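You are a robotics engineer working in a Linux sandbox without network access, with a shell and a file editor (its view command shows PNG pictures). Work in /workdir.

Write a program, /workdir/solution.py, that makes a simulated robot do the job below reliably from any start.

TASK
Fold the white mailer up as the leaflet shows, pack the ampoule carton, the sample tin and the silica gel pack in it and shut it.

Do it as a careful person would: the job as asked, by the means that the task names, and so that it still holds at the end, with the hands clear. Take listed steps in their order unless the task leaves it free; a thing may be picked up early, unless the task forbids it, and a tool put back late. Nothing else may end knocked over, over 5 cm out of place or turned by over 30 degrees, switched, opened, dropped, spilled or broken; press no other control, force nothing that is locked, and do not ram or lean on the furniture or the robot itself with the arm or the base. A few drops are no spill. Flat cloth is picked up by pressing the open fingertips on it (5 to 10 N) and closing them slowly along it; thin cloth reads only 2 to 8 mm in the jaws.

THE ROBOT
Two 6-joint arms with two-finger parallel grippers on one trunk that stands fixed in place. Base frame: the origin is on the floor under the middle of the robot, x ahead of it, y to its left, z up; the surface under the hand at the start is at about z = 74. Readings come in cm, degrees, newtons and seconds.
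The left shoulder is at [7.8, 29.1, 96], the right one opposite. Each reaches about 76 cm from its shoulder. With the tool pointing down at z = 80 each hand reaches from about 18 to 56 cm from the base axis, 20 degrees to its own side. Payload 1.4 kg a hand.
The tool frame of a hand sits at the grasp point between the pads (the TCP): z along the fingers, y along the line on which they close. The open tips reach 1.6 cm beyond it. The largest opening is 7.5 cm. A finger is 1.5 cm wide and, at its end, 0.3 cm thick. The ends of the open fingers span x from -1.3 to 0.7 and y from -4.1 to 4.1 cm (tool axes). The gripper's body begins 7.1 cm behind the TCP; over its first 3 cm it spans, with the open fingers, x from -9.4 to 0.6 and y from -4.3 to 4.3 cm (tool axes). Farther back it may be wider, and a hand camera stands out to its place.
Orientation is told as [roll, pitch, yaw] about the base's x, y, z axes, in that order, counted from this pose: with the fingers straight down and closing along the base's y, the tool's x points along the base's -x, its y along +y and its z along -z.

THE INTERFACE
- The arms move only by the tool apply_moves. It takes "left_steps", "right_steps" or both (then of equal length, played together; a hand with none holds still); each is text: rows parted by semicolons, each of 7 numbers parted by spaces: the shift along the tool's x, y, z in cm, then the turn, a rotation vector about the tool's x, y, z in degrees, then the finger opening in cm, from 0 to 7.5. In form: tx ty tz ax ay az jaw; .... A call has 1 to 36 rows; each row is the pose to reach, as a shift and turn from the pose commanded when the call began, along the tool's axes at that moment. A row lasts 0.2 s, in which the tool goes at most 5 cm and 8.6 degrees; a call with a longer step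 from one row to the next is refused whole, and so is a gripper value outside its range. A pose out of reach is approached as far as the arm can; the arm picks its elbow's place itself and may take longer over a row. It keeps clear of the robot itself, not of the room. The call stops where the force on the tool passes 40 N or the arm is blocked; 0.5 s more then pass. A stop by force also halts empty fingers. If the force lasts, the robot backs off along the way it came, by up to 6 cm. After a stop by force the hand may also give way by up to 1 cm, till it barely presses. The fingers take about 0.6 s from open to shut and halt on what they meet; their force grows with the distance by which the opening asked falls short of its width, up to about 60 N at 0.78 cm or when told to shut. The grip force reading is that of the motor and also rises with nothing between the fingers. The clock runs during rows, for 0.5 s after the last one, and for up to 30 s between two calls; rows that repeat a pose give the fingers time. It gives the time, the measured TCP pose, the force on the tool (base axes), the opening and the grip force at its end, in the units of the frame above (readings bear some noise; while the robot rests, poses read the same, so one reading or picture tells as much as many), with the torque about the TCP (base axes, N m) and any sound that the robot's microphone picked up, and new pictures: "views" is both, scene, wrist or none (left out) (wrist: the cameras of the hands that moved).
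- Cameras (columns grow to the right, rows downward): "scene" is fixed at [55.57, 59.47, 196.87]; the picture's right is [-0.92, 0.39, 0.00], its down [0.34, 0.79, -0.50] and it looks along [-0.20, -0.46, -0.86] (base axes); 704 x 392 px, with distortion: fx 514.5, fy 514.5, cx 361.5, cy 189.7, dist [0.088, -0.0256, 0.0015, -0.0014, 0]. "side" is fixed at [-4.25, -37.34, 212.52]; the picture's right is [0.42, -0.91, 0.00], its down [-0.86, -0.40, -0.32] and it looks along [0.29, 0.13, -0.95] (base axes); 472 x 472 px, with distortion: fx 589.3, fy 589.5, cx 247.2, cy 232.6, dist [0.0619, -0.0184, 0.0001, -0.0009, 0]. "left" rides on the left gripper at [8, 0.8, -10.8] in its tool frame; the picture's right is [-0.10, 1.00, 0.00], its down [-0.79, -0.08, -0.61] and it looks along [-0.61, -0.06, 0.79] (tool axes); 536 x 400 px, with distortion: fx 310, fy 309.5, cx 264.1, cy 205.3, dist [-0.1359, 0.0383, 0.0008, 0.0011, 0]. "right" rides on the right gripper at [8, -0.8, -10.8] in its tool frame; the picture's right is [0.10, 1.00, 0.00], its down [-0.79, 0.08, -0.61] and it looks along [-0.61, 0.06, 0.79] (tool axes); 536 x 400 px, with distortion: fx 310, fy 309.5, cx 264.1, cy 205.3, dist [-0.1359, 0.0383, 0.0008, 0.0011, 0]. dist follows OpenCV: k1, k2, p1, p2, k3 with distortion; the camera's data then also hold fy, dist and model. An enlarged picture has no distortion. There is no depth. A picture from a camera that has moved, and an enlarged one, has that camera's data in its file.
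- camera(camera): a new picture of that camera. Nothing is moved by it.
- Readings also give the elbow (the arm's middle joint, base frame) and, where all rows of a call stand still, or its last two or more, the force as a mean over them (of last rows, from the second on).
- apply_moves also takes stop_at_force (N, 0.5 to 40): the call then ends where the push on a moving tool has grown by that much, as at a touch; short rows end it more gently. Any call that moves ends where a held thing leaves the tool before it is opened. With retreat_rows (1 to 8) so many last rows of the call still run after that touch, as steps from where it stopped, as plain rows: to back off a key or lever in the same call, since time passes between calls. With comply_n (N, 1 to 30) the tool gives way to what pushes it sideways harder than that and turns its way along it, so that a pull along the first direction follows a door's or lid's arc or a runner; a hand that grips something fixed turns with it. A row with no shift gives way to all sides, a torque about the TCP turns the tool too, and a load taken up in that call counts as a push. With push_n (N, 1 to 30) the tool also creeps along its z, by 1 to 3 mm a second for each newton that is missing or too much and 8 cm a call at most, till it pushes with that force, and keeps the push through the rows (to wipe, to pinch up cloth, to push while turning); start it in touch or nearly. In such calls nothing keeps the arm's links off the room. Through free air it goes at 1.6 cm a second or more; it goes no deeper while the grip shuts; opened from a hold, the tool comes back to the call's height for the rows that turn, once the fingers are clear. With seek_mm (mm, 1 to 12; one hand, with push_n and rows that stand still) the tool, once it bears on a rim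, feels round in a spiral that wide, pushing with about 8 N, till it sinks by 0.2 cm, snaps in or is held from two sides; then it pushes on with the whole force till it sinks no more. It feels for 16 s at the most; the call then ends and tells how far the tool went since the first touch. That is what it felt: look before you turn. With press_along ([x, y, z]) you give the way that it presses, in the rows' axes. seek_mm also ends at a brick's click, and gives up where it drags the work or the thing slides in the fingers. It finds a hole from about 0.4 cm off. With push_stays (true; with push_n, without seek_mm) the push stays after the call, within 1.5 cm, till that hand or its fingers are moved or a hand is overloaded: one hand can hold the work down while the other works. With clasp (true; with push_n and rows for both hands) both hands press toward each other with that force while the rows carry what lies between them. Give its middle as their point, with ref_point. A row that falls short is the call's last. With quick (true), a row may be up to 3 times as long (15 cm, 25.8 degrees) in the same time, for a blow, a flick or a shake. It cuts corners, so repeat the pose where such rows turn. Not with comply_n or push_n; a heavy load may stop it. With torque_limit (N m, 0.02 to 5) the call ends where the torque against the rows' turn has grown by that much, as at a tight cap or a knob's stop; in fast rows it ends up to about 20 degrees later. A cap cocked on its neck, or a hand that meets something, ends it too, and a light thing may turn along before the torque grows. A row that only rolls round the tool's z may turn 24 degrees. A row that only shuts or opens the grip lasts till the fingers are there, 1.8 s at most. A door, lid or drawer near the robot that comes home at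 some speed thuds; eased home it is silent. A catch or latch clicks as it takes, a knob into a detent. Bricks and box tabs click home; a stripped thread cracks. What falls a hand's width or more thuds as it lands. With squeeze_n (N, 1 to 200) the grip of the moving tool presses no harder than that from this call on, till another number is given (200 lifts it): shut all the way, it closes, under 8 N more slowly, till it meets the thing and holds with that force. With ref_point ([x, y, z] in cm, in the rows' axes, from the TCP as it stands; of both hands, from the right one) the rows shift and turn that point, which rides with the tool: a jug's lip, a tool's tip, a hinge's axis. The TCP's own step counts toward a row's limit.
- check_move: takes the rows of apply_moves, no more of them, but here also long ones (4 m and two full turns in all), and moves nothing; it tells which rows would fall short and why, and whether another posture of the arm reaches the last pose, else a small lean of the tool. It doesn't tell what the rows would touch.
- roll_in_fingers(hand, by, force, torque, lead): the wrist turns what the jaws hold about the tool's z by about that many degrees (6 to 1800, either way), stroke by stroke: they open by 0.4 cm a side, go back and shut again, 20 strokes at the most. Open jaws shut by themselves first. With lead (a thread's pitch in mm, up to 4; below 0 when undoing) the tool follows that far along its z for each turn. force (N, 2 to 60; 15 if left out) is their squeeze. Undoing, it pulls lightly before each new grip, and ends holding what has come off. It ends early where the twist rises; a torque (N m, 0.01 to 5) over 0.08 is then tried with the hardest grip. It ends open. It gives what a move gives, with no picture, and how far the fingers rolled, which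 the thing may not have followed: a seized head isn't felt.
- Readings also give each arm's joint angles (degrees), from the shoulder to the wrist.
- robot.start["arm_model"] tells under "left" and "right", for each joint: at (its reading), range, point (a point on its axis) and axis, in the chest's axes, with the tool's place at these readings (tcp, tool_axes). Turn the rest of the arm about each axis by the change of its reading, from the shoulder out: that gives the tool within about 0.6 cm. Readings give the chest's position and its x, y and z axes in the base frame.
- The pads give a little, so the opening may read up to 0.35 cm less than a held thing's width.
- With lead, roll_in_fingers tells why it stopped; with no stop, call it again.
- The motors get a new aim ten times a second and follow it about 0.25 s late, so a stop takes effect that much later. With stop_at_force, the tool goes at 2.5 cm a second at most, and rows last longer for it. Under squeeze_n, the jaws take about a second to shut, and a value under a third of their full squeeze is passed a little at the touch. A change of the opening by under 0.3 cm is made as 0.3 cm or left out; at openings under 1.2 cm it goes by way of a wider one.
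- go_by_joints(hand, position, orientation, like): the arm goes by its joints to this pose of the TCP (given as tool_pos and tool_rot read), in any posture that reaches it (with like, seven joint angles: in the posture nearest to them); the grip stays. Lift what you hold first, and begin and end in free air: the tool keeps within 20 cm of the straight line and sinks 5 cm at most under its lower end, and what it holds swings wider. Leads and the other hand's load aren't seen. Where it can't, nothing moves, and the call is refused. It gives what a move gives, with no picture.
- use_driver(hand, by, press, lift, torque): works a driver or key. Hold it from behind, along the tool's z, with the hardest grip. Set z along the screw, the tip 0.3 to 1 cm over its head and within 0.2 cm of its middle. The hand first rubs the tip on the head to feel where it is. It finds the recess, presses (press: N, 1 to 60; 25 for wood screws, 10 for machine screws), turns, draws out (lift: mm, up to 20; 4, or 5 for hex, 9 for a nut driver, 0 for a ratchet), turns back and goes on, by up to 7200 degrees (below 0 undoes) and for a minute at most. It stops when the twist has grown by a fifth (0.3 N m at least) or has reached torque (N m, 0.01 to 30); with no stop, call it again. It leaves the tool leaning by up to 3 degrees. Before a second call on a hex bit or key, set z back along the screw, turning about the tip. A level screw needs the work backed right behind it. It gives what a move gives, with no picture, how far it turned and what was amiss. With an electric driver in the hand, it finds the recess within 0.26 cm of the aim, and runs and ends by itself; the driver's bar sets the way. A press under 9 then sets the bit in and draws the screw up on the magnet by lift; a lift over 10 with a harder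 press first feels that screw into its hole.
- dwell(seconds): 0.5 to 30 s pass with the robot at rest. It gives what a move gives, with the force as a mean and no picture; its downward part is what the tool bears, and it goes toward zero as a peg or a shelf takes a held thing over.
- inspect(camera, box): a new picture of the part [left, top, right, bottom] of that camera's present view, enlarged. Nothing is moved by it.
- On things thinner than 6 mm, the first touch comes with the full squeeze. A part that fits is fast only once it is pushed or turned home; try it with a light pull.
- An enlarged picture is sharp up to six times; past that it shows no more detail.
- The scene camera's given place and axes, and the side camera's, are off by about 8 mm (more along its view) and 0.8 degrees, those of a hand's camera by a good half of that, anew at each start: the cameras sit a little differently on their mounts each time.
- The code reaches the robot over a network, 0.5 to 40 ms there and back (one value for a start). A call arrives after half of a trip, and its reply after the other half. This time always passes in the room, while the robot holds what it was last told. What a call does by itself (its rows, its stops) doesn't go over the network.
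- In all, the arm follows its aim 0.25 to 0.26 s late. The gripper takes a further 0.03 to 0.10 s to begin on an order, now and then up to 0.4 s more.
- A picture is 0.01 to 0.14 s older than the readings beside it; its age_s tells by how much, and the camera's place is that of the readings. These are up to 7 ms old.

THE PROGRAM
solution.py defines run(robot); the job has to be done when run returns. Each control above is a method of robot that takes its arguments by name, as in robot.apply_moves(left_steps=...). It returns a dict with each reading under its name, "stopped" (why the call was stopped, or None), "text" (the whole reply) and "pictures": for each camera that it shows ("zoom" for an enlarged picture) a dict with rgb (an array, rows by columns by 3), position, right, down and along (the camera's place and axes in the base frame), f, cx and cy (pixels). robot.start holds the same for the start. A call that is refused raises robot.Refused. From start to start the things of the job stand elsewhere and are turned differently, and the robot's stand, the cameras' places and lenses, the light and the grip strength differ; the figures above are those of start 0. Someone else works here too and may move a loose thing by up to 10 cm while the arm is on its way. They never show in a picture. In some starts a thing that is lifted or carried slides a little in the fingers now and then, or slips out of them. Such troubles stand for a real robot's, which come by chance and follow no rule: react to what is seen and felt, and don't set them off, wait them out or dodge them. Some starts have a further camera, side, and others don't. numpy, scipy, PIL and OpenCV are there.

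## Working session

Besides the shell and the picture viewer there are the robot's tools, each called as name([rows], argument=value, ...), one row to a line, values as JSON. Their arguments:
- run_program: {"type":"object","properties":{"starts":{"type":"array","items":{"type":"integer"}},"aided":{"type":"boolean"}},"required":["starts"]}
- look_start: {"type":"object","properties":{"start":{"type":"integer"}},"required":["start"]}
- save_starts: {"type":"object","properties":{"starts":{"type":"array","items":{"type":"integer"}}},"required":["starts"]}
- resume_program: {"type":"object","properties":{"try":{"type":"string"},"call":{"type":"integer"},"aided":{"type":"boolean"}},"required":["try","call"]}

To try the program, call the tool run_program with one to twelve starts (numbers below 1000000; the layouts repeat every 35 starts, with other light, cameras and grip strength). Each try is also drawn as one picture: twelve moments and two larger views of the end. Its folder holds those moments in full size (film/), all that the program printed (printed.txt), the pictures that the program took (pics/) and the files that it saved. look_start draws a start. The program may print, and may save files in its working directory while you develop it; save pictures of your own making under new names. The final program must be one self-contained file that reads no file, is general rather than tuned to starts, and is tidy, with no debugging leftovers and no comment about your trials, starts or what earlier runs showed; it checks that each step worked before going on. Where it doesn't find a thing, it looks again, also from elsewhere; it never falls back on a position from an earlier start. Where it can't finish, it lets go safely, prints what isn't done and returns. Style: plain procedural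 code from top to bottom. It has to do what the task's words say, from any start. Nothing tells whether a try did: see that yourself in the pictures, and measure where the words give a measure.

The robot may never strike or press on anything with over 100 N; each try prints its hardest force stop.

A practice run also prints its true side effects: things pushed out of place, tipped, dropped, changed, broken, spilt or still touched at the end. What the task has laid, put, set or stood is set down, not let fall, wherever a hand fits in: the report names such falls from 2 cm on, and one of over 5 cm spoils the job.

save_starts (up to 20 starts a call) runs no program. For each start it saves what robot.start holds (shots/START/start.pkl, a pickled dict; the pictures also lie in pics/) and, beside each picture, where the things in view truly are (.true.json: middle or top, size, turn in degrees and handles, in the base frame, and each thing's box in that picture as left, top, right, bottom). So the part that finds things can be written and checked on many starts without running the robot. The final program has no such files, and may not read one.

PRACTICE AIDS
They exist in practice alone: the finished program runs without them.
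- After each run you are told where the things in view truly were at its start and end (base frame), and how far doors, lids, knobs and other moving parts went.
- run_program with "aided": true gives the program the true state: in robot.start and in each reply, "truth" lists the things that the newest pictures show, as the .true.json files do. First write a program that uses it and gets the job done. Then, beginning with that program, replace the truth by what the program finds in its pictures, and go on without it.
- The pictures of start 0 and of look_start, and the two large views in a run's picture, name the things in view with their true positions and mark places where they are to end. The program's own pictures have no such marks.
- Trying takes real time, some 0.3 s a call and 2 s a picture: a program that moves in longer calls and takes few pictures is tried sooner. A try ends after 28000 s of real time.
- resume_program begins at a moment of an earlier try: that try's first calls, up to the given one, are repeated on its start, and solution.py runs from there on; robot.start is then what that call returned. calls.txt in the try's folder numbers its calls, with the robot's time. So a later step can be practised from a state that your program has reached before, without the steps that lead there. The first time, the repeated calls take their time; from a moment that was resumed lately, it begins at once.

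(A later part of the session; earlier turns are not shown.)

```bash
cd /workdir && cat exp/common.py
```

```text
import pickle, time
np.set_printoptions(precision=2, suppress=True, linewidth=160)
def truth(reply=None):
    return {t['name'].replace('white mailer ',''):t for t in (reply or S['reply']).get('truth',[])}
def true_box(T):
    m=T['white mailer'];c=np.array(m['centre']);a0=m['yaw'];es=[0];ws=[20]
    for k,t in T.items():
        if 'outer wall' in k:
            d=np.array(t['pivot'])-c; sg=1 if 'right' in k else -1
            es.append(wrap(np.degrees(np.arctan2(sg*d[1],sg*d[0]))-a0));ws.append(d@d)
    return np.r_[c[:2],a0+np.average(es,weights=ws)]
def report(tag,cam=None):
    r=S['robot'].camera(camera=cam) if cam else S['reply']
    T=truth(r); m=T.get('white mailer',{})
    print('#',tag,'t',S['reply']['time'],m.get('centre'),m.get('yaw'),m.get('tilt'),{k:round(t['now']) for k,t in T.items() if abs(t.get('now',0))>0.6})
    return T
def W(x,y,z):
    o,a=box_frame(); return o+a@np.array([x,y,z],float)
def B(p):
    o,a=box_frame(); return a.T@(p-o)
def hands(tag=''):
    for h in HANDS:
        p,r=tip_pose(h);print('  ',tag,h,'tip',B(p),'aim',B(aimed_pose(h)[0]),'F',S['reply'][h+'_contact_force'],'w',S['reply'][h+'_width'],S['reply']['stopped'] or '')
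def extra():
    for l in S['reply']['text'].split('\n'):
        if not l.startswith(('left_','right_','time','chest','head','left joints','right joints')): print('   >>',l)
def save_state(name):
    pickle.dump({k:v for k,v in S.items() if k not in('robot','sightings','reply')},open(name+'.pkl','wb'))
def quick_calibration():
    S['box']=true_box(truth());S['lays']=[S['box'].copy()];S['sightings']=[]
    c=np.r_[S['box'][:2],TABLE]
    for hand,s in (('left',1),('right',-1)):
        other=HANDS[s>0]
        swing(other,[26,-s*28,92],from_rpy([0,0,0]))
        for k,(roll,pitch,yaw,z) in enumerate([(0,0,-30,88),(20,-10,-70,82),(-20,-30,-40,80),(-10,15,-80,84),(10,10,10,81),(15,-25,20,84)]):
            R=from_rpy([s*roll,pitch,s*yaw]);d=R@np.array([-.35,0,.93]);cam=R@np.array([8,0,-12.4])
            p=c-cam-d*(74-z-cam[2])/d[2];p[2]=z;p[0]=max(p[0],26)
            try: swing(hand,p,R,7.5,views='wrist')
            except Trouble as e: print(e);continue
            sh=shot_of(hand,S['reply']['pictures'][hand]);sh['tips']=fingertips_in(sh)
            ok=sight_blank(sh,[40,40,30,20,20,12,8,5,3,3,3])
            if ok:S['sightings'].append(sh)
            else: print('not sighted',hand,k)
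    swing('right',[26,-28,92],from_rpy([0,0,0]))
    sh=look('scene')
    if sight_blank(sh,[12,12,8,5,3,3]):S['sightings'].append(sh)
    b=S['box'].copy();calibrate()
    print('true',b,'fit',S['box'],np.array([s['misfit'] for s in S['sightings']]),[s.get('tips') is not None for s in S['sightings']])
    for k,v in S['error'].items():print(k,v)
def att(heading,lean=0,bank=0):
    return turn(Z,S['box'][2]+heading)@turn(X,bank)@turn(Y,-lean)@DOWN
def angs(*names):
    T=truth(); m=T.get('white mailer',{})
    return [T[n]['now'] if n in T else None for n in names],m.get('centre'),m.get('yaw'),m.get('tilt')
def V(x,y,z): return box_frame()[1]@np.array([x,y,z],float)
def tip_corners(R,jaw):
    return np.array([[x,s*(jaw/2+y),0] for x in(-.67,.67) for s in(1,-1) for y in(0,.3)])@R.T
def edge_lift(hand,e,n,r,R,jaw=3,N=4,upto=60,names=(),stepv=.6,cam='side'):
    C=tip_corners(R,jaw);low=C[C[:,2]<C[:,2].min()+.3];off=-Z*C[:,2].min()-n*(low@n).max()
    p=W(*e,0)+off
    move({hand:[(p-1.0*n+4*Z,R,jaw)]});move({hand:[(p-1.0*n+.8*Z,R,jaw),(p-1.0*n-.15*Z,R,jaw),(p-1.0*n-.15*Z,R,jaw)]},step=.7)
    z0=tip_pose(hand)[0][2]-p[2];print('z0 %.2f'%z0,S['reply'][hand+'_contact_force']);p=p+z0*Z
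    move({hand:[(p-1.0*n-.1*Z,R,jaw),(p-.12*Z,R,jaw,3*n),(p-.12*Z,R,jaw,(N+3)*n),(p-.12*Z,R,jaw,(N+3)*n)]},step=.4);report('at edge',cam)
    def at(a):
        a=np.radians(a);return (p+r*(1-np.cos(a))*n+r*np.sin(a)*Z,R,jaw,N*np.cos(a)*n)
    print('   0',n@(tip_pose(hand)[0]-p),tip_pose(hand)[0][2]-p[2],S['reply'][hand+'_contact_force'])
    a0=0
    for a1 in [a for a in (6,15,30,45,60,75) if a<=upto]:
        move({hand:[at(a) for a in np.linspace(a0,a1,4)[1:]]},step=stepv);a0=a1
        d=tip_pose(hand)[0]-at(a1)[0]
        print('  ',a1,'%.2f %.2f'%(n@d,d[2]),S['reply'][hand+'_contact_force'],angs(*names))
    q=at(a0)[0]
    move({hand:[(q+1.5*Z-n,R,jaw),(q+3*Z-3*n,R,jaw)]},step=1);report('free',cam)
    return p
def hold(hand,x,y,R,depth=.5,z=.28):
    move({hand:[(W(x,y,z+4),R,0),(W(x,y,z+.9),R,0)]},step=1.5)
    move({hand:[(W(x,y,z-depth),R,0)]},step=.3)
    print('hold',B(tip_pose(hand)[0]),S['reply'][hand+'_contact_force'])
def edge_lift2(hand,e,n,r,R,jaw=3,over=2,upto=60,names=(),stepv=.6,cam='side',steps=(6,12,20,30,45,60,75),free=True):
    C=tip_corners(R,jaw);low=C[C[:,2]<C[:,2].min()+.3];off=-Z*C[:,2].min()-n*(low@n).max()
    p=W(*e,0)+off
    move({hand:[(p-.8*n+4*Z,R,jaw),(p-.8*n+1*Z,R,jaw)]});move({hand:[(p-.8*n-.2*Z,R,jaw)]},step=.3)
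    z0=tip_pose(hand)[0][2]-p[2];print('z0 %.2f'%z0,S['reply'][hand+'_contact_force']);p=p+z0*Z
    move({hand:[(p-.8*n-.05*Z,R,jaw),(p+over*n+.0*Z,R,jaw)]},step=.4);report('at edge',cam)
    def at(a):
        a=np.radians(a);return (p+(r*(1-np.cos(a))+over*np.cos(a))*n+r*np.sin(a)*Z,R,jaw)
    d=tip_pose(hand)[0]-p
    print('   0','%.2f %.2f'%(n@d,d[2]),S['reply'][hand+'_contact_force'])
    a0=0
    for a1 in [a for a in steps if a<=upto]:
        move({hand:[at(a) for a in np.linspace(a0,a1,3)[1:]]},step=stepv);a0=a1
        d=tip_pose(hand)[0]-p
        print('  ',a1,'%.2f %.2f'%(n@d,d[2]),S['reply'][hand+'_contact_force'],angs(*names))
    q=at(a0)[0]
    if free: move({hand:[(q+1.5*Z-n,R,jaw),(q+3*Z-3*n,R,jaw)]},step=1);report('free',cam)
    return p
def resync(hand):
    p,r=read_pose(hand);S['reply']=S['robot'].go_by_joints(hand=hand,position=[float(v) for v in p],orientation=[float(v) for v in to_rpy(r)]);S['aim'][hand]=(p,r);S['meant'].pop(hand,None)
def rebox(cam='side'):
    T=truth(S['robot'].camera(camera=cam));S['box']=true_box(T)+S.get('boxoff',0);return S['box']
def drag(goal,N=5,span=10.5):
    b=S['box'];da=wrap(goal[2]-b[2]);c0=np.r_[b[:2],TABLE+.28];c1=np.r_[goal[:2],TABLE+.28]
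    R={h:from_rpy([0,-12,-s*20]) for h,s in(('left',1),('right',-1))}
    def at(t,dz): return {h:(c0+t*(c1-c0)+turn(Z,da*(t-.5))@Y*s*span+dz*Z,R[h],0) for h,s in(('left',1),('right',-1))}
    def go(L,**k): return move({h:[p[h] for p in L] for h in HANDS},**k)
    go([at(0,8),at(0,.8)]);go([at(0,-.1)],step=.3)
    p0={h:tip_pose(h)[0] for h in HANDS}
    go([at(t,-.1) for t in np.r_[0,0,np.linspace(0,1,7),1,1]],step=.7,push_n=N,press_along=[float(v) for v in S['aim']['left'][1].T@-Z])
    p1={h:tip_pose(h)[0] for h in HANDS};F=[S['reply'][h+'_contact_force'] for h in HANDS]
    go([at(1,4)])
    for h in HANDS:resync(h)
    ang=lambda p:np.degrees(np.arctan2(*(p['left']-p['right'])[1::-1]))
    b=b.copy();rebox()
    print('drag want',goal-b,'got',S['box']-b,'tips',(p1['left']+p1['right']-p0['left']-p0['right'])[:2]/2,ang(p1)-ang(p0),F)
def contact(name,angles,x,y,R,jaw=0,face=-1,finger=0):
    rot=box_frame()[1]@panel_frames(angles)[name][0];n=rot[:,2]*face
    C=tip_corners(R,jaw)
    if finger: C=C[(C@R[:,1])*finger>0];off=-R[:,1]*finger*jaw/2;C=C+off
    else: off=0
    return W(*on_panel(name,angles,x,y,face*CARD/2))+off-n*(C@n).min()
def line(hand,tag,*names):
    print('  ',tag,B(tip_pose(hand)[0]),S['reply'][hand+'_contact_force'],*angs(*names))
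def snap(tag,cams=('scene','side')):
    for c in cams:
        r=S['robot'].camera(camera=c);cv2.imwrite('v_%s_%s.png'%(tag,c),r['pictures'][c]['rgb'][...,::-1])
        if c=='side':
            T=truth(r); m=T.get('white mailer',{})
            print('#',tag,'t',S['reply']['time'],m.get('centre'),m.get('yaw'),m.get('tilt'),{k:round(t['now']) for k,t in T.items() if abs(t.get('now',0))>0.6})
def zoom(tag,c=(0,2,4),r=20,cams=('scene','side')):
    ims=[]
    for cam in cams:
        key='cam_'+cam
        if key not in S: S[key]=look(cam)
        sh=S[key];P=W(*c);u=project(sh,P)[0];k=r*sh['f'][0]/np.linalg.norm(P-sh['pose'][0])
        h,w=sh['rgb'].shape[:2]
        rep=S['robot'].inspect(camera=cam,box=[int(max(0,u[0]-k)),int(max(0,u[1]-k)),int(min(w,u[0]+k)),int(min(h,u[1]+k))])
        im=rep['pictures']['zoom']['rgb'];ims.append(cv2.resize(im,(int(500*im.shape[1]/im.shape[0]),500),interpolation=cv2.INTER_AREA))
    cv2.imwrite('z_%s.png'%tag,np.hstack(ims)[...,::-1])
def edge_lift3(hand,e,n,r,R,jaw=3,over=2.5,gap=.5,slope=.08,names=(),stepv=.6,steps=(6,12,20,30,45)):
    C=tip_corners(R,jaw);low=C[C[:,2]<C[:,2].min()+.3];off=-Z*C[:,2].min()-n*(low@n).max()
    p=W(*e,0)+off
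    move({hand:[(p-gap*n+4*Z,R,jaw),(p-gap*n+.8*Z,R,jaw)]})
    d=tip_pose(hand)[0]-(p-gap*n+.8*Z);print('hover err',n@d,d[2]);c=-n*(n@d)
    move({hand:[(p+c-gap*n-.2*Z,R,jaw)]},step=.3)
    d=tip_pose(hand)[0]-p;z0=d[2];print('down %.2f %.2f'%(n@d,z0),S['reply'][hand+'_contact_force']);p=p+z0*Z
    move({hand:[(p+c-gap*n-.08*Z,R,jaw),(p+over*n+(slope*(over+gap)-.08)*Z,R,jaw)]},step=.4);report('at edge','side')
    def at(a):
        a=np.radians(a);return (p+(r*(1-np.cos(a))+over*np.cos(a))*n+(r*np.sin(a)+slope*(over+gap)*np.cos(a))*Z,R,jaw)
    d=tip_pose(hand)[0]-p
    print('   0','%.2f %.2f'%(n@d,d[2]),S['reply'][hand+'_contact_force'])
    a0=0
    for a1 in steps:
        move({hand:[at(a) for a in np.linspace(a0,a1,3)[1:]]},step=stepv);a0=a1
        d=tip_pose(hand)[0]-p
        print('  ',a1,'%.2f %.2f'%(n@d,d[2]),S['reply'][hand+'_contact_force'],angs(*names))
    return p
def hold2(hand,x,y,R,N=25,z=.28,jaw=0):
    p=W(x,y,z)-Z*tip_corners(R,jaw)[:,2].min()
    move({hand:[(p+4*Z,R,jaw),(p+.7*Z,R,jaw)]},step=1.5)
    move({hand:[(p-.1*Z,R,jaw)]},step=.3);b=B(tip_pose(hand)[0]);f=S['reply'][hand+'_contact_force']
    move({hand:[(p,R,jaw,-N*Z)]},step=.3)
    print('hold',b,f,B(tip_pose(hand)[0]),S['reply'][hand+'_contact_force'],'aim',B(aimed_pose(hand)[0]))
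def edge_lift4(hand,e,n,r,R,jaw=3,over=2.5,gap=.4,slope=0,names=(),angles=(4,8,14,22,32,45),pause=0):
    C=tip_corners(R,jaw);low=C[C[:,2]<C[:,2].min()+.3];off=-Z*C[:,2].min()-n*(low@n).max()
    p=W(*e,0)+off
    move({hand:[(p-gap*n+3*Z,R,jaw),(p-gap*n+.8*Z,R,jaw)]})
    move({hand:[(p-gap*n-.25*Z,R,jaw)]},step=.3)
    d=tip_pose(hand)[0]-p;z0=d[2];f=S['reply'][hand+'_contact_force'];p=p+z0*Z
    def at(a):
        a=np.radians(a);return (p+(r*(1-np.cos(a))+over*np.cos(a))*n+(r*np.sin(a)+slope*(over+gap)*np.cos(a))*Z,R,jaw)
    push=[(p+(-gap+t*(over+gap))*n+(slope*t*(over+gap)-.08)*Z,R,jaw) for t in np.linspace(0,1,7)]
    move({hand:push+[push[-1]]*pause+[at(a) for a in angles]},step=4)
    r=S['robot'].camera(camera='side');T=truth(r)
    print('lift down %.2f %.2f'%(n@d,z0),f,'end',S['reply'][hand+'_contact_force'],[T.get(k,{}).get('now') for k in names],T['white mailer']['centre'],T['white mailer']['yaw'])
    return [T.get(k,{}).get('now') for k in names]
def squeeze_lift(hand,e,n,r,R,jaw=4,over=4,gap=.4,counter=6,names=(),angles=(8,14,22,32,45),slow=.9,verbose=True):
    other=HANDS[hand=='left'];hp,hR,hj,hF=meant_pose(other)
    C=tip_corners(R,jaw);low=C[C[:,2]<C[:,2].min()+.3];off=-Z*C[:,2].min()-n*(low@n).max()
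    p=W(*e,0)+off
    move({hand:[(p-gap*n+3*Z,R,jaw),(p-gap*n+.8*Z,R,jaw)]})
    move({hand:[(p-gap*n-.25*Z,R,jaw)]},step=.3)
    d=tip_pose(hand)[0]-p;z0=d[2];print('down %.2f %.2f'%(n@d,z0),S['reply'][hand+'_contact_force']);p=p+z0*Z
    def show(tag):
        if verbose:
            d=tip_pose(hand)[0]-p;print('  ',tag,'%.2f %.2f'%(n@d,d[2]),S['reply'][hand+'_contact_force'],S['reply'][other+'_contact_force'],angs(*names))
    move({hand:[(p-gap*n-.05*Z,R,jaw),(p+over*n+.02*over*Z,R,jaw)],other:[(hp,hR,hj,hF),(hp,hR,hj,hF-counter*n)]},step=.4);report('at edge','side');show(0)
    move({hand:[(p+over*n+(.02*over+slow)*Z,R,jaw)]},step=.12);show('slow')
    def at(a):
        a=np.radians(a);return (p+(r*(1-np.cos(a))+over*np.cos(a))*n+(r*np.sin(a)+.25)*Z,R,jaw)
    for a in angles:
        move({hand:[at(a)],other:[(hp,hR,hj,hF-counter*n*np.interp(a,[17,45],[1,.4]))]},step=.4);show(a)
    move({other:[(hp,hR,hj,hF)]})
    return p

def see_box(hand):
    from scipy.optimize import least_squares
    sh=look(hand)
    if not sight_blank(sh,[30,20,12,8,5,3,3]): print('no sight');return
    u,ins=project(sh,OUTLINE,sh['sighted']);P=OUTLINE[ins]
    f=lambda b:(project(sh,P@box_frame(b)[1].T+box_frame(b)[0])[0]-u[ins]).ravel()
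    r=least_squares(f,S['box']);print('seen',hand,r.x,'rms',np.sqrt(np.mean(r.fun**2)));return r.x
def stroke(hand,poses,tag,*names,step=.6):
    move({hand:poses},step=step);line(hand,tag,*names)
def lift_off(hand,d=(0,0,4),step=1.5):
    p,R,j,_=meant_pose(hand);move({hand:[(p+.3*Z,R,j),(p+V(*d),R,j)]},step=step)
def hold3(hand,x,y,R,N=22,z=.28,jaw=0):
    p=W(x,y,z)
    move({hand:[(p+4*Z,R,jaw),(p+1*Z,R,jaw)]},step=1.5)
    move({hand:[(p,R,jaw),(p,R,jaw,-6*Z)]},step=.3);b=B(tip_pose(hand)[0]);f=S['reply'][hand+'_contact_force']
    push=-6*Z
    for want in(14,N):
        miss=want*Z-S['reply'][hand+'_contact_force'];miss[:2]*=.6;push=push-miss
        move({hand:[(p,R,jaw,push)]},step=.3)
    print('hold',b,f,B(tip_pose(hand)[0]),S['reply'][hand+'_contact_force'],'push',push)
def flap_lift(hand,e,n,r,R,jaw=3,over=3,gap=.35,counter=5,names=(),upto=90,R1=None):
    other=HANDS[hand=='left'];hp,hR,hj,hF=meant_pose(other)
    C=tip_corners(R,jaw);low=C[C[:,2]<C[:,2].min()+.3];off=-Z*C[:,2].min()-n*(low@n).max()
    p=W(*e,0)+off
    move({hand:[(p-gap*n+3*Z,R,jaw),(p-gap*n+.8*Z,R,jaw)]})
    move({hand:[(p-gap*n-.25*Z,R,jaw)]},step=.3)
    d=tip_pose(hand)[0]-p;z0=d[2];print('down %.2f %.2f'%(n@d,z0),S['reply'][hand+'_contact_force']);p=p+z0*Z
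    def show(tag):
        d=tip_pose(hand)[0]-p;print('  ',tag,'%.2f %.2f'%(n@d,d[2]),S['reply'][hand+'_contact_force'],S['reply'][other+'_contact_force'],angs(*names))
    move({hand:[(p-gap*n-.05*Z,R,jaw),(p+over*n+.02*over*Z,R,jaw)],other:[(hp,hR,hj,hF),(hp,hR,hj,hF-counter*n)]},step=.4);report('at edge','side');show(0)
    move({hand:[(p+over*n+(.02*over+.9)*Z,R,jaw)]},step=.12)
    def at(a):
        rr=r-np.interp(a,[45,80],[0,1]);o=np.interp(a,[0,40,70],[over,.75*over,1]);a=np.radians(a)
        return (p+(r-rr*np.cos(a)+o)*n+(rr*np.sin(a)+.25*np.cos(a))*Z,R,jaw)
    a0=10
    for a1 in(45,upto):
        aa=np.linspace(a0,a1,6)[1:];a0=a1
        move({hand:[at(a) for a in aa],other:[(hp,hR,hj,hF-counter*n*np.interp(a,[25,70],[1,0])) for a in aa]},step=.5);show(a1)
    return p
def finger_skin(jaw):
    d=np.arange(0,6.8,.15)[:,None];x=.67-np.linspace(0,1,6)*(1.35+.9*d);y=jaw/2+np.interp(d,[0,2.5,6.7],[.3,.8,2.7])+0*x
    return np.vstack([np.c_[x.ravel(),s*y.ravel(),-(d+0*x).ravel()] for s in(1,-1)])
def against(name,angles,x,y,R,jaw=0,face=-1):
    rot,shift=panel_frames(angles)[name];rot=box_frame()[1]@rot
    loc=finger_skin(jaw)@R.T@rot+[x,y,0];poly=np.array(PANELS[name][3],np.float32)
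    ins=np.array([cv2.pointPolygonTest(poly,(float(a),float(b)),False)>=0 for a,b in loc[:,:2]])
    return W(*on_panel(name,angles,x,y,face*CARD/2))-face*rot[:,2]*(face*loc[ins,2]).min()
< truncated lines 242-301 >
....6,18.5,A(t))+V(np.interp(t,[0,20,50],[-2.6,-1.3,0]),0,0),(0,-99,74.9)),A(t),0)
    move({'left':[at('base',t) for t in (2,6,12,20)]},step=.7)
    move({'left':[at('base',t) for t in np.linspace(28,60,5)]},step=1.5)
    move({'left':[at('base',t) for t in (50,40,30,20,10,2)]+[(W(-12,18.5,.8),A(0),0)]},step=2)
    unhold('right',5);hold4('right',1,-1.5,att(183,24,-28),N=22,up=5);rebox()
    move({'left':[at('back',t) for t in (2,6,12,20,30,45)]},step=.8)
    move({'left':[at('back',t) for t in np.linspace(55,102,6)]},step=1.5)
    move({'left':[at('back',t) for t in np.linspace(95,38,6)]},step=2)
    unhold('right');hold4('right',13.8,2,att(80,8,45),N=15,up=5);rebox()
    move({'left':[at('back',t) for t in np.linspace(45,130,10)]},step=1.5);show(130,*N)
    R=att(45,20,-10)
    at2=lambda t,f:(contact('lid',{'back':t},-3,13.5,R),R,0,f*normal('back',{'back':t}))
    move({'left':[at2(132,4)]},step=.7);show('slid',*N)
    for t,f in((142,10),(152,14),(162,12)):
        move({'left':[at2(t,f)]},step=.3);show(t,'right back ear',*N)
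    move({'left':[at2(t,f) for t,f in((145,5),(125,3),(110,1))]},step=1)
    move({'left':[(against('lid',{'back':t},-5,14.5,A(t)),A(t),0) for t in(100,85,70)]},step=1.5)
    p,R,j,_=meant_pose('left');move({'left':[(p+V(-13,0,2),att(90,5,-50),j),(W(-20,0,12),att(45,20,-10),0)]})
    unhold('right');report('back free','side')
    move({'right':[(W(12,-12,7),att(170,15,-20),0)]});rebox()
    hold4('left',-4,1.3,att(0,22,0),up=9);rebox()
    N=('front wall','right front ear')
    A=keyed([17,85,150],[(176,10,-25),(174,26,-18),(171,38,-3)])
    at=lambda t,o=0,f=0:(against('front',{'front':t},5.5,-11.7,A(t))+V(0,o,0),A(t),0,f*normal('front',{'front':t}))
    move({'right':[(W(5.5,-14,3),A(0),0),(W(5.5,-13.2,.5),A(0),0)]},step=1)
    move({'right':[(W(5.5,-11.5,.5),A(0),0),(W(5.5,-10,.6),A(0),0),at(30,1.8),at(45,1.5)]},step=.4)
    move({'right':[at(t,0,5) for t in(60,75,90,105,120,135)]},step=.6);show(135,*N)
    for t,f in((145,14),(154,19),(163,15)):
        move({'right':[at(t,0,f)]},step=.3);show(t,*N)
    move({'right':[at(t,0,f) for t,f in((140,5),(110,2),(85,0),(65,0))]},step=1.2)
    p,R,j,_=meant_pose('right');move({'right':[(p+V(3,-1,6),R,0)]});report('front free','side')
def ears(s,ang):
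    hand,other=HANDS[s>0],HANDS[s<0]
    swing(hand,W(17*s,-10,10),att(*mirror(s,(90,10,20))))
    hold4(other,-3.5*s,-.5,att(*mirror(s,(0,25,0))),N=16,up=9 if s<0 else 2);rebox()
    fold_ear(s,'front',ang,N=('front wall',('left','right')[s>0]+' front ear'))
    fold_ear(s,'back',ang,N=('back wall',('left','right')[s>0]+' back ear'));report('ears','side')
def start_side(s,N=()):
    hand=HANDS[s>0];other=HANDS[s<0];hp,hR,hj,hF=meant_pose(other);n=V(-s,0,0);R=att(*mirror(s,(90,10,14)));jaw=3;r=13.6;over=2.6
    C=tip_corners(R,jaw);low=C[C[:,2]<C[:,2].min()+.3];p=W(22.92*s,-.3,0)-Z*C[:,2].min()-n*(low@n).max()
    def at(a,o,dz=0):
        a=np.radians(a);return (p+(r-r*np.cos(a)+o)*n+(r*np.sin(a)+dz)*Z,R,jaw)
    held=lambda c:(hp,hR,hj,hF-c*n)
    move({hand:[at(0,-.4,7),at(0,-.4,.8)]})
    move({hand:[at(0,-.4,-.25)]},step=.3);p=p+(tip_pose(hand)[0]-p)[2]*Z
    move({hand:[at(0,-.4,-.05),at(0,over,.02*over)],other:[held(0),held(4)]},step=.4)
    move({hand:[at(0,over,.02*over+.9)]},step=.12)
    move({hand:[at(a,over,.1) for a in np.linspace(7,40,5)]},step=.4);show('first',*N)
    move({hand:[at(40,-4.5),at(20,-4,1),at(0,-2.5,3)],other:[held(0)]},step=1.5);report('set','side')
def roll_side(s,N=(),stop=None):
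    hand=HANDS[s>0];w,t,i=(k+'LR'[s>0] for k in('wall ','top ','inner '))
    A=keyed([0,90,180,230,270],[mirror(s,k) for k in[(90,15,35),(90,20,30),(90,20,15),(90,20,6),(90,20,0)]])
    def up(a): return (against(i,{w:a,t:6},21.7*s,0,A(a)),A(a),0,1.5*normal(i,{w:a}))
    move({hand:[(W(24.5*s,0,2),A(0),0),(W(24*s,0,.55),A(0),0),(W(21.5*s,0,.6),A(0),0)]},step=.7)
    move({hand:[up(a) for a in(12,20,30,45,60)]},step=1);show(60,*N)
    move({hand:[up(a) for a in(70,80,88)]},step=1);show(88,*N)
    def over(f):
        a={w:90,t:min(f,90),i:max(f-90,0)};R=A(90+f);x=21.5*s
        jaw=max(0,(9.6-s*on_panel(i,a,x,0,-CARD/2)[0])/abs(R[:,1]@V(1,0,0)))
        return (contact(i,a,x,-.5,R,jaw,finger=s),R,jaw,normal(i,a)*np.interp(f,[0,20,90,120],[1.5,3.5,3,0]))
    a0=10
    for a1 in(45,75,100,125,150,172):
        move({hand:[over(f) for f in np.linspace(a0,a1,4)[1:]]},step=.6);a0=a1;show(a1,*N,);print('      w',S['reply'][hand+'_width'],S['reply'][hand+'_finger_force'])
        if a1 in(100,150):zoom('r%d'%a1,(8*s,0,5),9)
    p,R,j,_=over(180);move({hand:[(p,R,.6),(p,R,0),(p,R,0)]},squeeze_n=30);show('shut',*N);extra();print('      w',S['reply'][hand+'_width'])
    move({hand:[(p,R,3),(p+9*Z,R,3)]},step=1.5);report('rolled','side');zoom('done',(8*s,0,5),9)

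def guarded(f):
    def run(robot):
        restore(robot);S['strict']=True
        try: f()
        except Trouble as e:
            import traceback;print([(x.name,x.lineno) for x in traceback.extract_tb(e.__traceback__)],e);show('end');report('end','side');zoom('end',(0,0,4),22)
    return run
def mark(name): save_state(name);print('saved',name,'t',S['reply']['time'])
def fold_ear(s,which,ang,upto=150,N=()):
    hand=HANDS[s>0];name='%s ear %s'%(which,'LR'[s>0])
    K=[(20,-6,37),(89,29,35),(131,28,26)] if which=='front' else [(62,14,44),(70,20,42),(78,27,28)]
    A=keyed([0,75,150],[mirror(s,k) for k in K]);t0=ang.get(name,0)
    def at(t,back=0):
        a={**ang,name:t};y=np.interp(t,[70,140],[9.8,7.8])*(-1 if which=='front' else 1)
        return (contact(name,a,13.3*s,y,A(t))-back*normal(name,a),A(t),0)
    p,R,j=at(t0,1.6)
    move({hand:[(p+V(5*s,0,6),R,0)]});move({hand:[(p+V(4*s,0,1),R,0),(p,R,0),at(t0,.3)]},step=1.2)
    move({hand:[at(t) for t in np.linspace(t0,upto,12)[1:]]},step=.8);show(name,*N)
    move({hand:[at(t) for t in np.linspace(upto,50,6)[1:]]},step=2);p,R,j=at(50)
    move({hand:[(p+V(3*s,0,2),R,0),(p+V(7*s,0,7),att(*mirror(s,(75,15,30))),0)]})
def hold_ear(s,ang,N=10):
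    hand=HANDS[s>0];name='back ear '+'LR'[s>0]
    def at(w,e,jaw,up=0,f=0):
        a={'back':w,name:e};R=att(90+s*(90-e)*0,0,0)
        R0=box_frame()[1]@panel_frames(a)[name][0]@panel_frames({'back':90,name:90})[name][0].T@box_frame()[1].T@att(90,38,0)
        return (W(*on_panel(name,a,12.2*s,10.0))-up*R0[:,2],R0,jaw,-f*Z)
    w,e=ang['back'],ang[name]
    move({hand:[at(w,e,4,7)]});move({hand:[at(w,e,4)]},step=1)
    move({hand:[at(w,e,0)]*3});print('grip',S['reply'][hand+'_width'])
    move({hand:[at(a,e,0,0,f) for a,f in zip(np.linspace(w,93,5),np.linspace(2,8,5))]},step=.5)
    p,R,j,push=meant_pose(hand)
    for want in(.7*N,N):
        miss=want*Z-S['reply'][hand+'_contact_force'];miss[:2]*=.6;push=push-miss
        move({hand:[(p,R,j,push)]},step=.3)
def roll_side(s,N=(),start=12):
    hand=HANDS[s>0];w,t,i=(k+'LR'[s>0] for k in('wall ','top ','inner '))
    A=keyed([0,90,180,230,270],[mirror(s,k) for k in[(90,25,35),(90,25,30),(90,27,15),(90,30,8),(90,30,2)]])
    def up(a): return (against(i,{w:a,t:6},21.7*s,0,A(a)),A(a),0,1.5*normal(i,{w:a}))
    if start<20:
        move({hand:[(W(24.5*s,0,2),A(0),0),(W(24*s,0,.55),A(0),0),(W(21.5*s,0,.6),A(0),0)]},step=.7)
        move({hand:[up(a) for a in(12,20,30,45,60,70,80,88)]},step=1);show(88,*N)
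        move({hand:[(W(7.5*s,0,11.5),A(90),0)]},step=.6);show(88,*N)
        move({hand:[up(a) for a in(80,60,40,25)]},step=2);move({hand:[(W(25*s,0,9),A(0),0)]});report('side set','side');return
    move({hand:[up(a) for a in(25,35,45,60,70,80,88)]},step=1);show(88,*N)
    def over(f):
        a={w:90,t:min(f,90),i:max(f-90,0)};R=A(90+f);x=np.interp(f,[0,90,180],[21.7,21.2,20.8])*s
        jaw=max(0,(np.interp(f,[0,80,110,180],[10.6,10.6,9.6,9.45])-s*on_panel(i,a,x,0,-CARD/2)[0])/abs(R[:,1]@V(1,0,0)))
        return (contact(i,a,x,-1,R,jaw,finger=s),R,jaw,normal(i,a)*np.interp(f,[0,20,90,120],[1.5,3.5,3,0]))
    a0=10
    for a1 in(45,75,100,125,150,172):
        move({hand:[over(f) for f in np.linspace(a0,a1,4)[1:]]},step=.6);a0=a1;show('%d w%.1f'%(a1,S['reply'][hand+'_width']),*N,)
        if a1 in(150,):zoom('r%d'%a1,(8*s,0,5),9)
    p,R,j,_=over(180);move({hand:[(p,R,.6),(p,R,0),(p,R,0)]});show('shut w%.2f'%S['reply'][hand+'_width'],*N);extra()
    move({hand:[(p,R,3)]});move({hand:[(p-9*R[:,2],R,3)]},step=1.5);report('rolled','side');zoom('done',(8*s,0,5),9)
def press(hand,N,first=.65):
    p,R,j,push=meant_pose(hand)
    for want in(first*N,N):
        miss=want*Z-S['reply'][hand+'_contact_force'];miss[:2]*=.6;push=push-miss
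        move({hand:[(p,R,j,push)]},step=.3)
def hold_ears(s,ang,N=18,r=13.3):
    hand=HANDS[s>0];R=att(*mirror(s,(0,-22,0)));k='LR'[s>0]
    def at(t,up=0,f=0):
        a={**ang,'front':ang['front']+t*(91-ang['front']),'back':ang['back']+t*(91-ang['back'])}
        pf,pb=on_panel('front ear '+k,a,r*s,-12+(r-12.05)*.56),on_panel('back ear '+k,a,r*s,12-(r-12.05)*.56)
        return (W(*(pf+pb)/2)+.67*R[:,0]+up*Z,R,min(7.5,pb[1]-pf[1]-.3),-f*Z)
    swing(hand,*at(0,6)[:3]);move({hand:[at(0,.8)]})
    move({hand:[at(0,0,2),at(0,0,6)]},step=.3);show('landed','front wall','back wall')
    move({hand:[at(t,0,8) for t in np.linspace(0,1,9)[1:]]},step=.3);show('closed %.1f'%S['reply'][hand+'_width'],'front wall','back wall')
    press(hand,N)
def walls_up():
    move({'left':[(W(-14,8,6),att(90,20,-12),3)],'right':[(W(8,12,6),att(118,35,0),0)]})
    hold4('right',1,17.5,att(118,35,0),N=22)
    N=('front wall','back wall','lid')
    rebox()
    lift2('left',(-13.88,19.2),V(1,0,0),5.67,att(90,20,-14),names=N,upto=70)
    p,R,j,_=meant_pose('left');move({'left':[(p+V(-5,0,0),R,j),(p+V(-7,0,2),R,j)]},step=1);T=report('free','side')
    unhold('right');hold4('right',0,-9,att(168,22,0),jaw=4.2);rebox()
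    A=keyed([0,90,130],[(95,12,-56),(80,0,-50),(80,5,-35)])
    move({'left':[(W(-17,18.5,5),A(0),0)]});move({'left':[(W(-14,18.5,.7),A(0),0),(W(-11,18.5,.7),A(0),0)]},step=1)
    def at(c,t): return (np.maximum(against('lid',{c:t},-6.6,18.5,A(t))+V(np.interp(t,[0,20,50],[-2.6,-1.3,0]),0,0),(0,-99,74.9)),A(t),0)
    move({'left':[at('base',t) for t in (2,6,12,20)]},step=.7)
    move({'left':[at('base',t) for t in np.linspace(28,60,5)]},step=1.5)
    move({'left':[at('base',t) for t in (50,40,30,20,10,2)]+[(W(-12,18.5,.8),A(0),0)]},step=2)
    unhold('right',5);hold4('right',1,-1.5,att(183,24,-28),N=22,up=5);rebox()
    move({'left':[at('back',t) for t in (2,6,12,20,30,45)]},step=.8)
    move({'left':[at('back',t) for t in np.linspace(55,102,6)]},step=1.5)
    move({'left':[at('back',t) for t in np.linspace(95,38,6)]},step=2)
    unhold('right');hold4('right',13.8,2,att(80,8,45),N=15,up=5);rebox();mark('s2')
    back_over();front_over()
def back_over():
    N=('front wall','back wall','lid','right back ear')
    A=keyed([0,90,130],[(95,12,-56),(80,0,-50),(80,5,-35)])
    at=lambda t:(against('lid',{'back':t},-6.6,18.5,A(t)),A(t),0)
    move({'left':[at(t) for t in np.linspace(45,130,10)]},step=1.5);show(130,*N)
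    R=att(45,20,-10)
    at2=lambda t,f,k=0,y=11.6:(contact('back',{'back':t},-3,y,R),R,0,f*normal('back',{'back':t+k}))
    move({'left':[at2(132,4,0,13.5),at2(135,6)]},step=.7);show('slid',*N)
    for t,f,k in((145,16,5),(151,20,5),(156,25,0),(160,28,0),(162,30,0)):
        move({'left':[at2(t,f,k,11.3)]*2},step=.3);show(t,*N)
        if np.linalg.norm(S['reply']['left_contact_force'])>32:break
    move({'left':[at2(t,f,k) for t,f,k in((152,8,5),(140,5,5),(130,4,0))]},step=.6)
    move({'left':[at2(125,2,0,14),at(120)]},step=1)
    move({'left':[at(t) for t in(110,100,90,80,70)]},step=1)
    p,R,j,_=meant_pose('left');move({'left':[(p+V(-13,0,2),att(90,5,-50),j),(W(-22,0,12),att(45,20,-10),0)]});report('back free','side')
def front_over():
    unhold('right',8);move({'right':[(W(9,0,10),att(180,25,-6),0)]})
    hold4('right',5.5,2,att(180,25,-6),up=8);rebox()
    N=('front wall','back wall','left front ear')
    A=keyed([17,85,150,170],[mirror(-1,k) for k in[(176,14,-17),(174,26,-15),(171,34,-8),(171,32,-4)]]);x=-4.5
    at=lambda t,f=0,k=0,o=0:(against('front',{'front':t},x,-11.7,A(t))+V(0,o,0),A(t),0,f*normal('front',{'front':t+k}))
    move({'left':[(W(-12,-11,9),att(4,14,8),0),(W(x,-13.4,3),A(0),0)]});move({'left':[(W(x,-13.2,.5),A(0),0)]},step=1)
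    move({'left':[(W(x,-11.5,.5),A(0),0),(W(x,-10,.6),A(0),0),at(30,0,0,1.8),at(45,0,0,1.5)]},step=.4)
    move({'left':[at(t,5) for t in(60,75,90,105,120,135)]},step=.6);show(135,*N)
    for t,f,k in((145,13,10),(153,16,10),(162,18,5)):
        move({'left':[at(t,f,k)]*2},step=.3);show(t,*N)
    move({'left':[at(t,f,k) for t,f,k in((152,8,5),(140,5,5),(120,3,0),(100,1,0),(85,0,0),(65,0,0))]},step=.8)
    p,R,j,_=meant_pose('left');move({'left':[(p+V(-3,-3,7),R,0)]});report('front free','side')
def back_over():
    N=('front wall','back wall','lid','tuck flap','left back ear')
    A=keyed([0,90,130],[(95,12,-56),(80,0,-50),(80,5,-35)])
    at=lambda t,l=0:(against('lid',{'back':t,'lid':l},-6.6,18.5,A(t+l)),A(t+l),0)
    move({'left':[at(t) for t in (20,30,45)]},step=.8)
    move({'left':[at(t) for t in np.linspace(55,114,7)]},step=1.5);show(114,*N)
    R=att(5,15,-20);M=att(42,8,-32)
    at2=lambda t,f,k=0,y=11.3,R=R:(contact('back',{'back':t},-4.5,y,R),R,0,f*normal('back',{'back':t+k}))
    move({'left':[at2(115,3,0,14.5,M),at2(116,5)]},step=.7);show('slid',*N)
    move({'left':[at2(125,6),at2(135,9)]},step=.4);show(135,*N)
    for t,f,k in((145,18,5),(151,22,5),(156,26,0),(160,29,0),(162,30,0)):
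        move({'left':[at2(t,f,k)]*2},step=.3);show(t,*N)
        if np.linalg.norm(S['reply']['left_contact_force'])>33:break
    zoom('b',(0,0,6),16)
    move({'left':[at2(t,f,k) for t,f,k in((152,8,5),(140,5,5),(130,3,0))]},step=.6)
    move({'left':[(against('lid',{'back':120,'lid':-20},-5,14.5,M),M,0),at(115,-22)]},step=1)
    move({'left':[at(t,-24) for t in(105,95,85,75)]},step=1)
    p,R,j,_=meant_pose('left');move({'left':[(p+V(-13,0,2),att(90,5,-50),j),(W(-22,0,12),att(45,20,-10),0)]});report('back free','side')
def front_over():
    unhold('right',3)
    hold4('right',5.5,2,att(180,25,-4),up=3);rebox()
    N=('front wall','back wall','left front ear')
    A=keyed([17,85,150,170],[mirror(-1,k) for k in[(176,14,-17),(174,26,-15),(171,34,-8),(171,32,-4)]]);x=-4.5
    at=lambda t,f=0,k=0,o=0:(against('front',{'front':t},x,-11.7,A(t))+V(0,o,0),A(t),0,f*normal('front',{'front':t+k}))
    move({'left':[(W(-12,-11,9),att(4,14,8),0),(W(x,-13.4,3),A(0),0)]});move({'left':[(W(x,-13.2,.5),A(0),0)]},step=1)
    move({'left':[(W(x,-11.5,.5),A(0),0),(W(x,-10,.6),A(0),0),at(30,0,0,1.8),at(45,0,0,1.5)]},step=.4)
    move({'left':[at(t,5) for t in(60,75,90,105,120,135)]},step=.6);show(135,*N)
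    for t,f,k in((145,13,10),(153,17,10),(160,20,5),(162,22,0)):
        move({'left':[at(t,f,k)]*2},step=.3);show(t,*N)
    move({'left':[at(t,f,k) for t,f,k in((152,8,5),(140,5,5),(120,3,0),(100,1,0),(85,0,0),(75,0,0))]},step=.6)
    p,R,j,_=meant_pose('left');move({'left':[(p+V(0,-2.5,0),R,0),(p+V(-3,-3,7),R,0)]});report('front free','side')
```

```bash
cd /workdir && sed -n 240,303p exp/common.py
```

```text
    ins=np.array([cv2.pointPolygonTest(poly,(float(a),float(b)),False)>=0 for a,b in loc[:,:2]])
    return W(*on_panel(name,angles,x,y,face*CARD/2))-face*rot[:,2]*(face*loc[ins,2]).min()
def keyed(T,K): return lambda t:att(*[np.interp(t,T,[k[i] for k in K]) for i in range(3)])
def show(tag,*names):
    a=angs(*names);print('  ',tag,*[x for h in HANDS for x in(h[0],B(tip_pose(h)[0]).round(1),(np.array(S['reply'][h+'_contact_force'])@box_frame()[1]).round().astype(int))],*['-' if v is None else round(v) for v in a[0]],'|',*(a[1] or [])[:2],a[2],a[3] or '')
def lift2(hand,e,n,r,R,jaw=3,over=3.4,counter=6,names=(),upto=80,first=34,gap=.35):
    other=HANDS[hand=='left'];hp,hR,hj,hF=meant_pose(other)
    C=tip_corners(R,jaw);low=C[C[:,2]<C[:,2].min()+.3];p=W(*e,0)-Z*C[:,2].min()-n*(low@n).max()
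    def at(a,o,dz=0):
        a=np.radians(a);return (p+(r-r*np.cos(a)+o)*n+(r*np.sin(a)+dz)*Z,R,jaw)
    held=lambda c:(hp,hR,hj,hF-c*n)
    def show(tag):
        d=tip_pose(hand)[0]-p;print('  ',tag,'%.2f %.2f'%(n@d,d[2]),S['reply'][hand+'_contact_force'],S['reply'][other+'_contact_force'],*angs(*names))
    move({hand:[at(0,-gap,3),at(0,-gap,.8)]})
    move({hand:[at(0,-gap,-.25)]},step=.3);show('down');p=p+(tip_pose(hand)[0]-p)[2]*Z
    move({hand:[at(0,-gap,-.05),at(0,over,.02*over)],other:[held(0),held(counter)]},step=.4)
    move({hand:[at(0,over,.02*over+.9)]},step=.12)
    move({hand:[at(a,over,.1) for a in np.linspace(15,first,4)]},step=.35);show('first')
    move({hand:[at(first,-2.2),at(0,-1,1)],other:[held(0)]},step=1.2)
    move({hand:[at(0,-1,.1)]},step=.3);report('set','side')
    move({hand:[at(0,2,.15),at(15,2.2,-.2),at(30,2,-.6),at(45,1.4,-1)],other:[held(3)]},step=.5);show(45)
    move({hand:[at(a,.9,-1.3) for a in np.linspace(55,upto,3)],other:[held(0)]},step=.7);show(upto)
    return p
def mirror(s,a): return a if s>0 else (180-a[0],a[1],-a[2])
def hold4(hand,x,y,R,N=20,jaw=0,z=.28,up=4):
    p=W(x,y,z)-Z*tip_corners(R,jaw)[:,2].min()*(jaw>0)
    move({hand:[(p+up*Z,R,jaw),(p+1.2*Z,R,jaw)]},step=2)
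    move({hand:[(p,R,jaw),(p,R,jaw,-5*Z)]},step=.3)
    push=-5*Z
    for want in(.65*N,N):
        miss=want*Z-S['reply'][hand+'_contact_force'];miss[:2]*=.6;push=push-miss
        move({hand:[(p,R,jaw,push)]},step=.3)
    d=B(tip_pose(hand)[0])-B(p)
    if np.hypot(*d[:2])>.8:print('hold slid',x,y,d,push,S['reply'][hand+'_contact_force'])
def unhold(hand,up=4):
    p,R,j,_=meant_pose(hand);move({hand:[(p,R,j),(p-.8*R[:,2],R,j),(p-.8*R[:,2]+up*Z,R,j)]},step=1.5)
def fold_ear(s,which,ang,upto=150,z=8.1,N=()):
    hand=HANDS[s>0];name='%s ear %s'%(which,'LR'[s>0])
    K=[(20,-6,37),(89,29,35),(131,28,26)] if which=='front' else [(100,15,55),(87,30,47),(67,32,19)]
    A=keyed([0,75,150],[mirror(s,k) for k in K]);y=-z if which=='front' else z
    def at(t,back=0):
        a={**ang,name:t};n=box_frame()[1]@panel_frames(a)[name][0][:,2]
        return (contact(name,a,13.3*s,y,A(t))-back*n,A(t),0)
    p,R,j=at(0,2)
    move({hand:[(p+V(5*s,0,8),R,0)]});move({hand:[(p+V(4*s,0,1),R,0),(p,R,0),at(0,.3)]},step=1.2)
    a0=0
    move({hand:[at(t) for t in np.linspace(0,upto,12)[1:]]},step=.8);show(name,*N)
    move({hand:[at(t) for t in np.linspace(upto,45,6)[1:]]},step=2);p,R,j=at(45)
    move({hand:[(p+V(4*s,0,1),R,0),(p+V(7*s,-2,7),att(*mirror(s,(90,15,30))),0)]})

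def normal(name,a): return box_frame()[1]@panel_frames(a)[name][0][:,2]
def walls_up():
    move({'left':[(W(-14,8,6),att(90,20,-12),3)],'right':[(W(8,12,6),att(118,35,0),0)]})
    hold4('right',1,17.5,att(118,35,0),N=22)
    N=('front wall','back wall','lid')
    rebox()
    lift2('left',(-13.88,19.2),V(1,0,0),5.67,att(90,20,-14),names=N,upto=85)
    p,R,j,_=meant_pose('left');move({'left':[(p+V(-5,0,0),R,j),(p+V(-7,0,2),R,j)]},step=1);T=report('free','side')
    unhold('right');hold4('right',0,-9,att(168,22,0),jaw=4.2);rebox()
    A=keyed([0,90,130],[(95,12,-56),(80,0,-50),(80,5,-35)])
    move({'left':[(W(-17,18.5,5),A(0),0)]});move({'left':[(W(-14,18.5,.7),A(0),0),(W(-11,18.5,.7),A(0),0)]},step=1)
    def at(c,t): return (np.maximum(against('lid',{c:t},-6.6,18.5,A(t))+V(np.interp(t,[0,20,50],[-2.6,-1.3,0]),0,0),(0,-99,74.9)),A(t),0)
    move({'left':[at('base',t) for t in (2,6,12,20)]},step=.7)
    move({'left':[at('base',t) for t in np.linspace(28,60,5)]},step=1.5)
```

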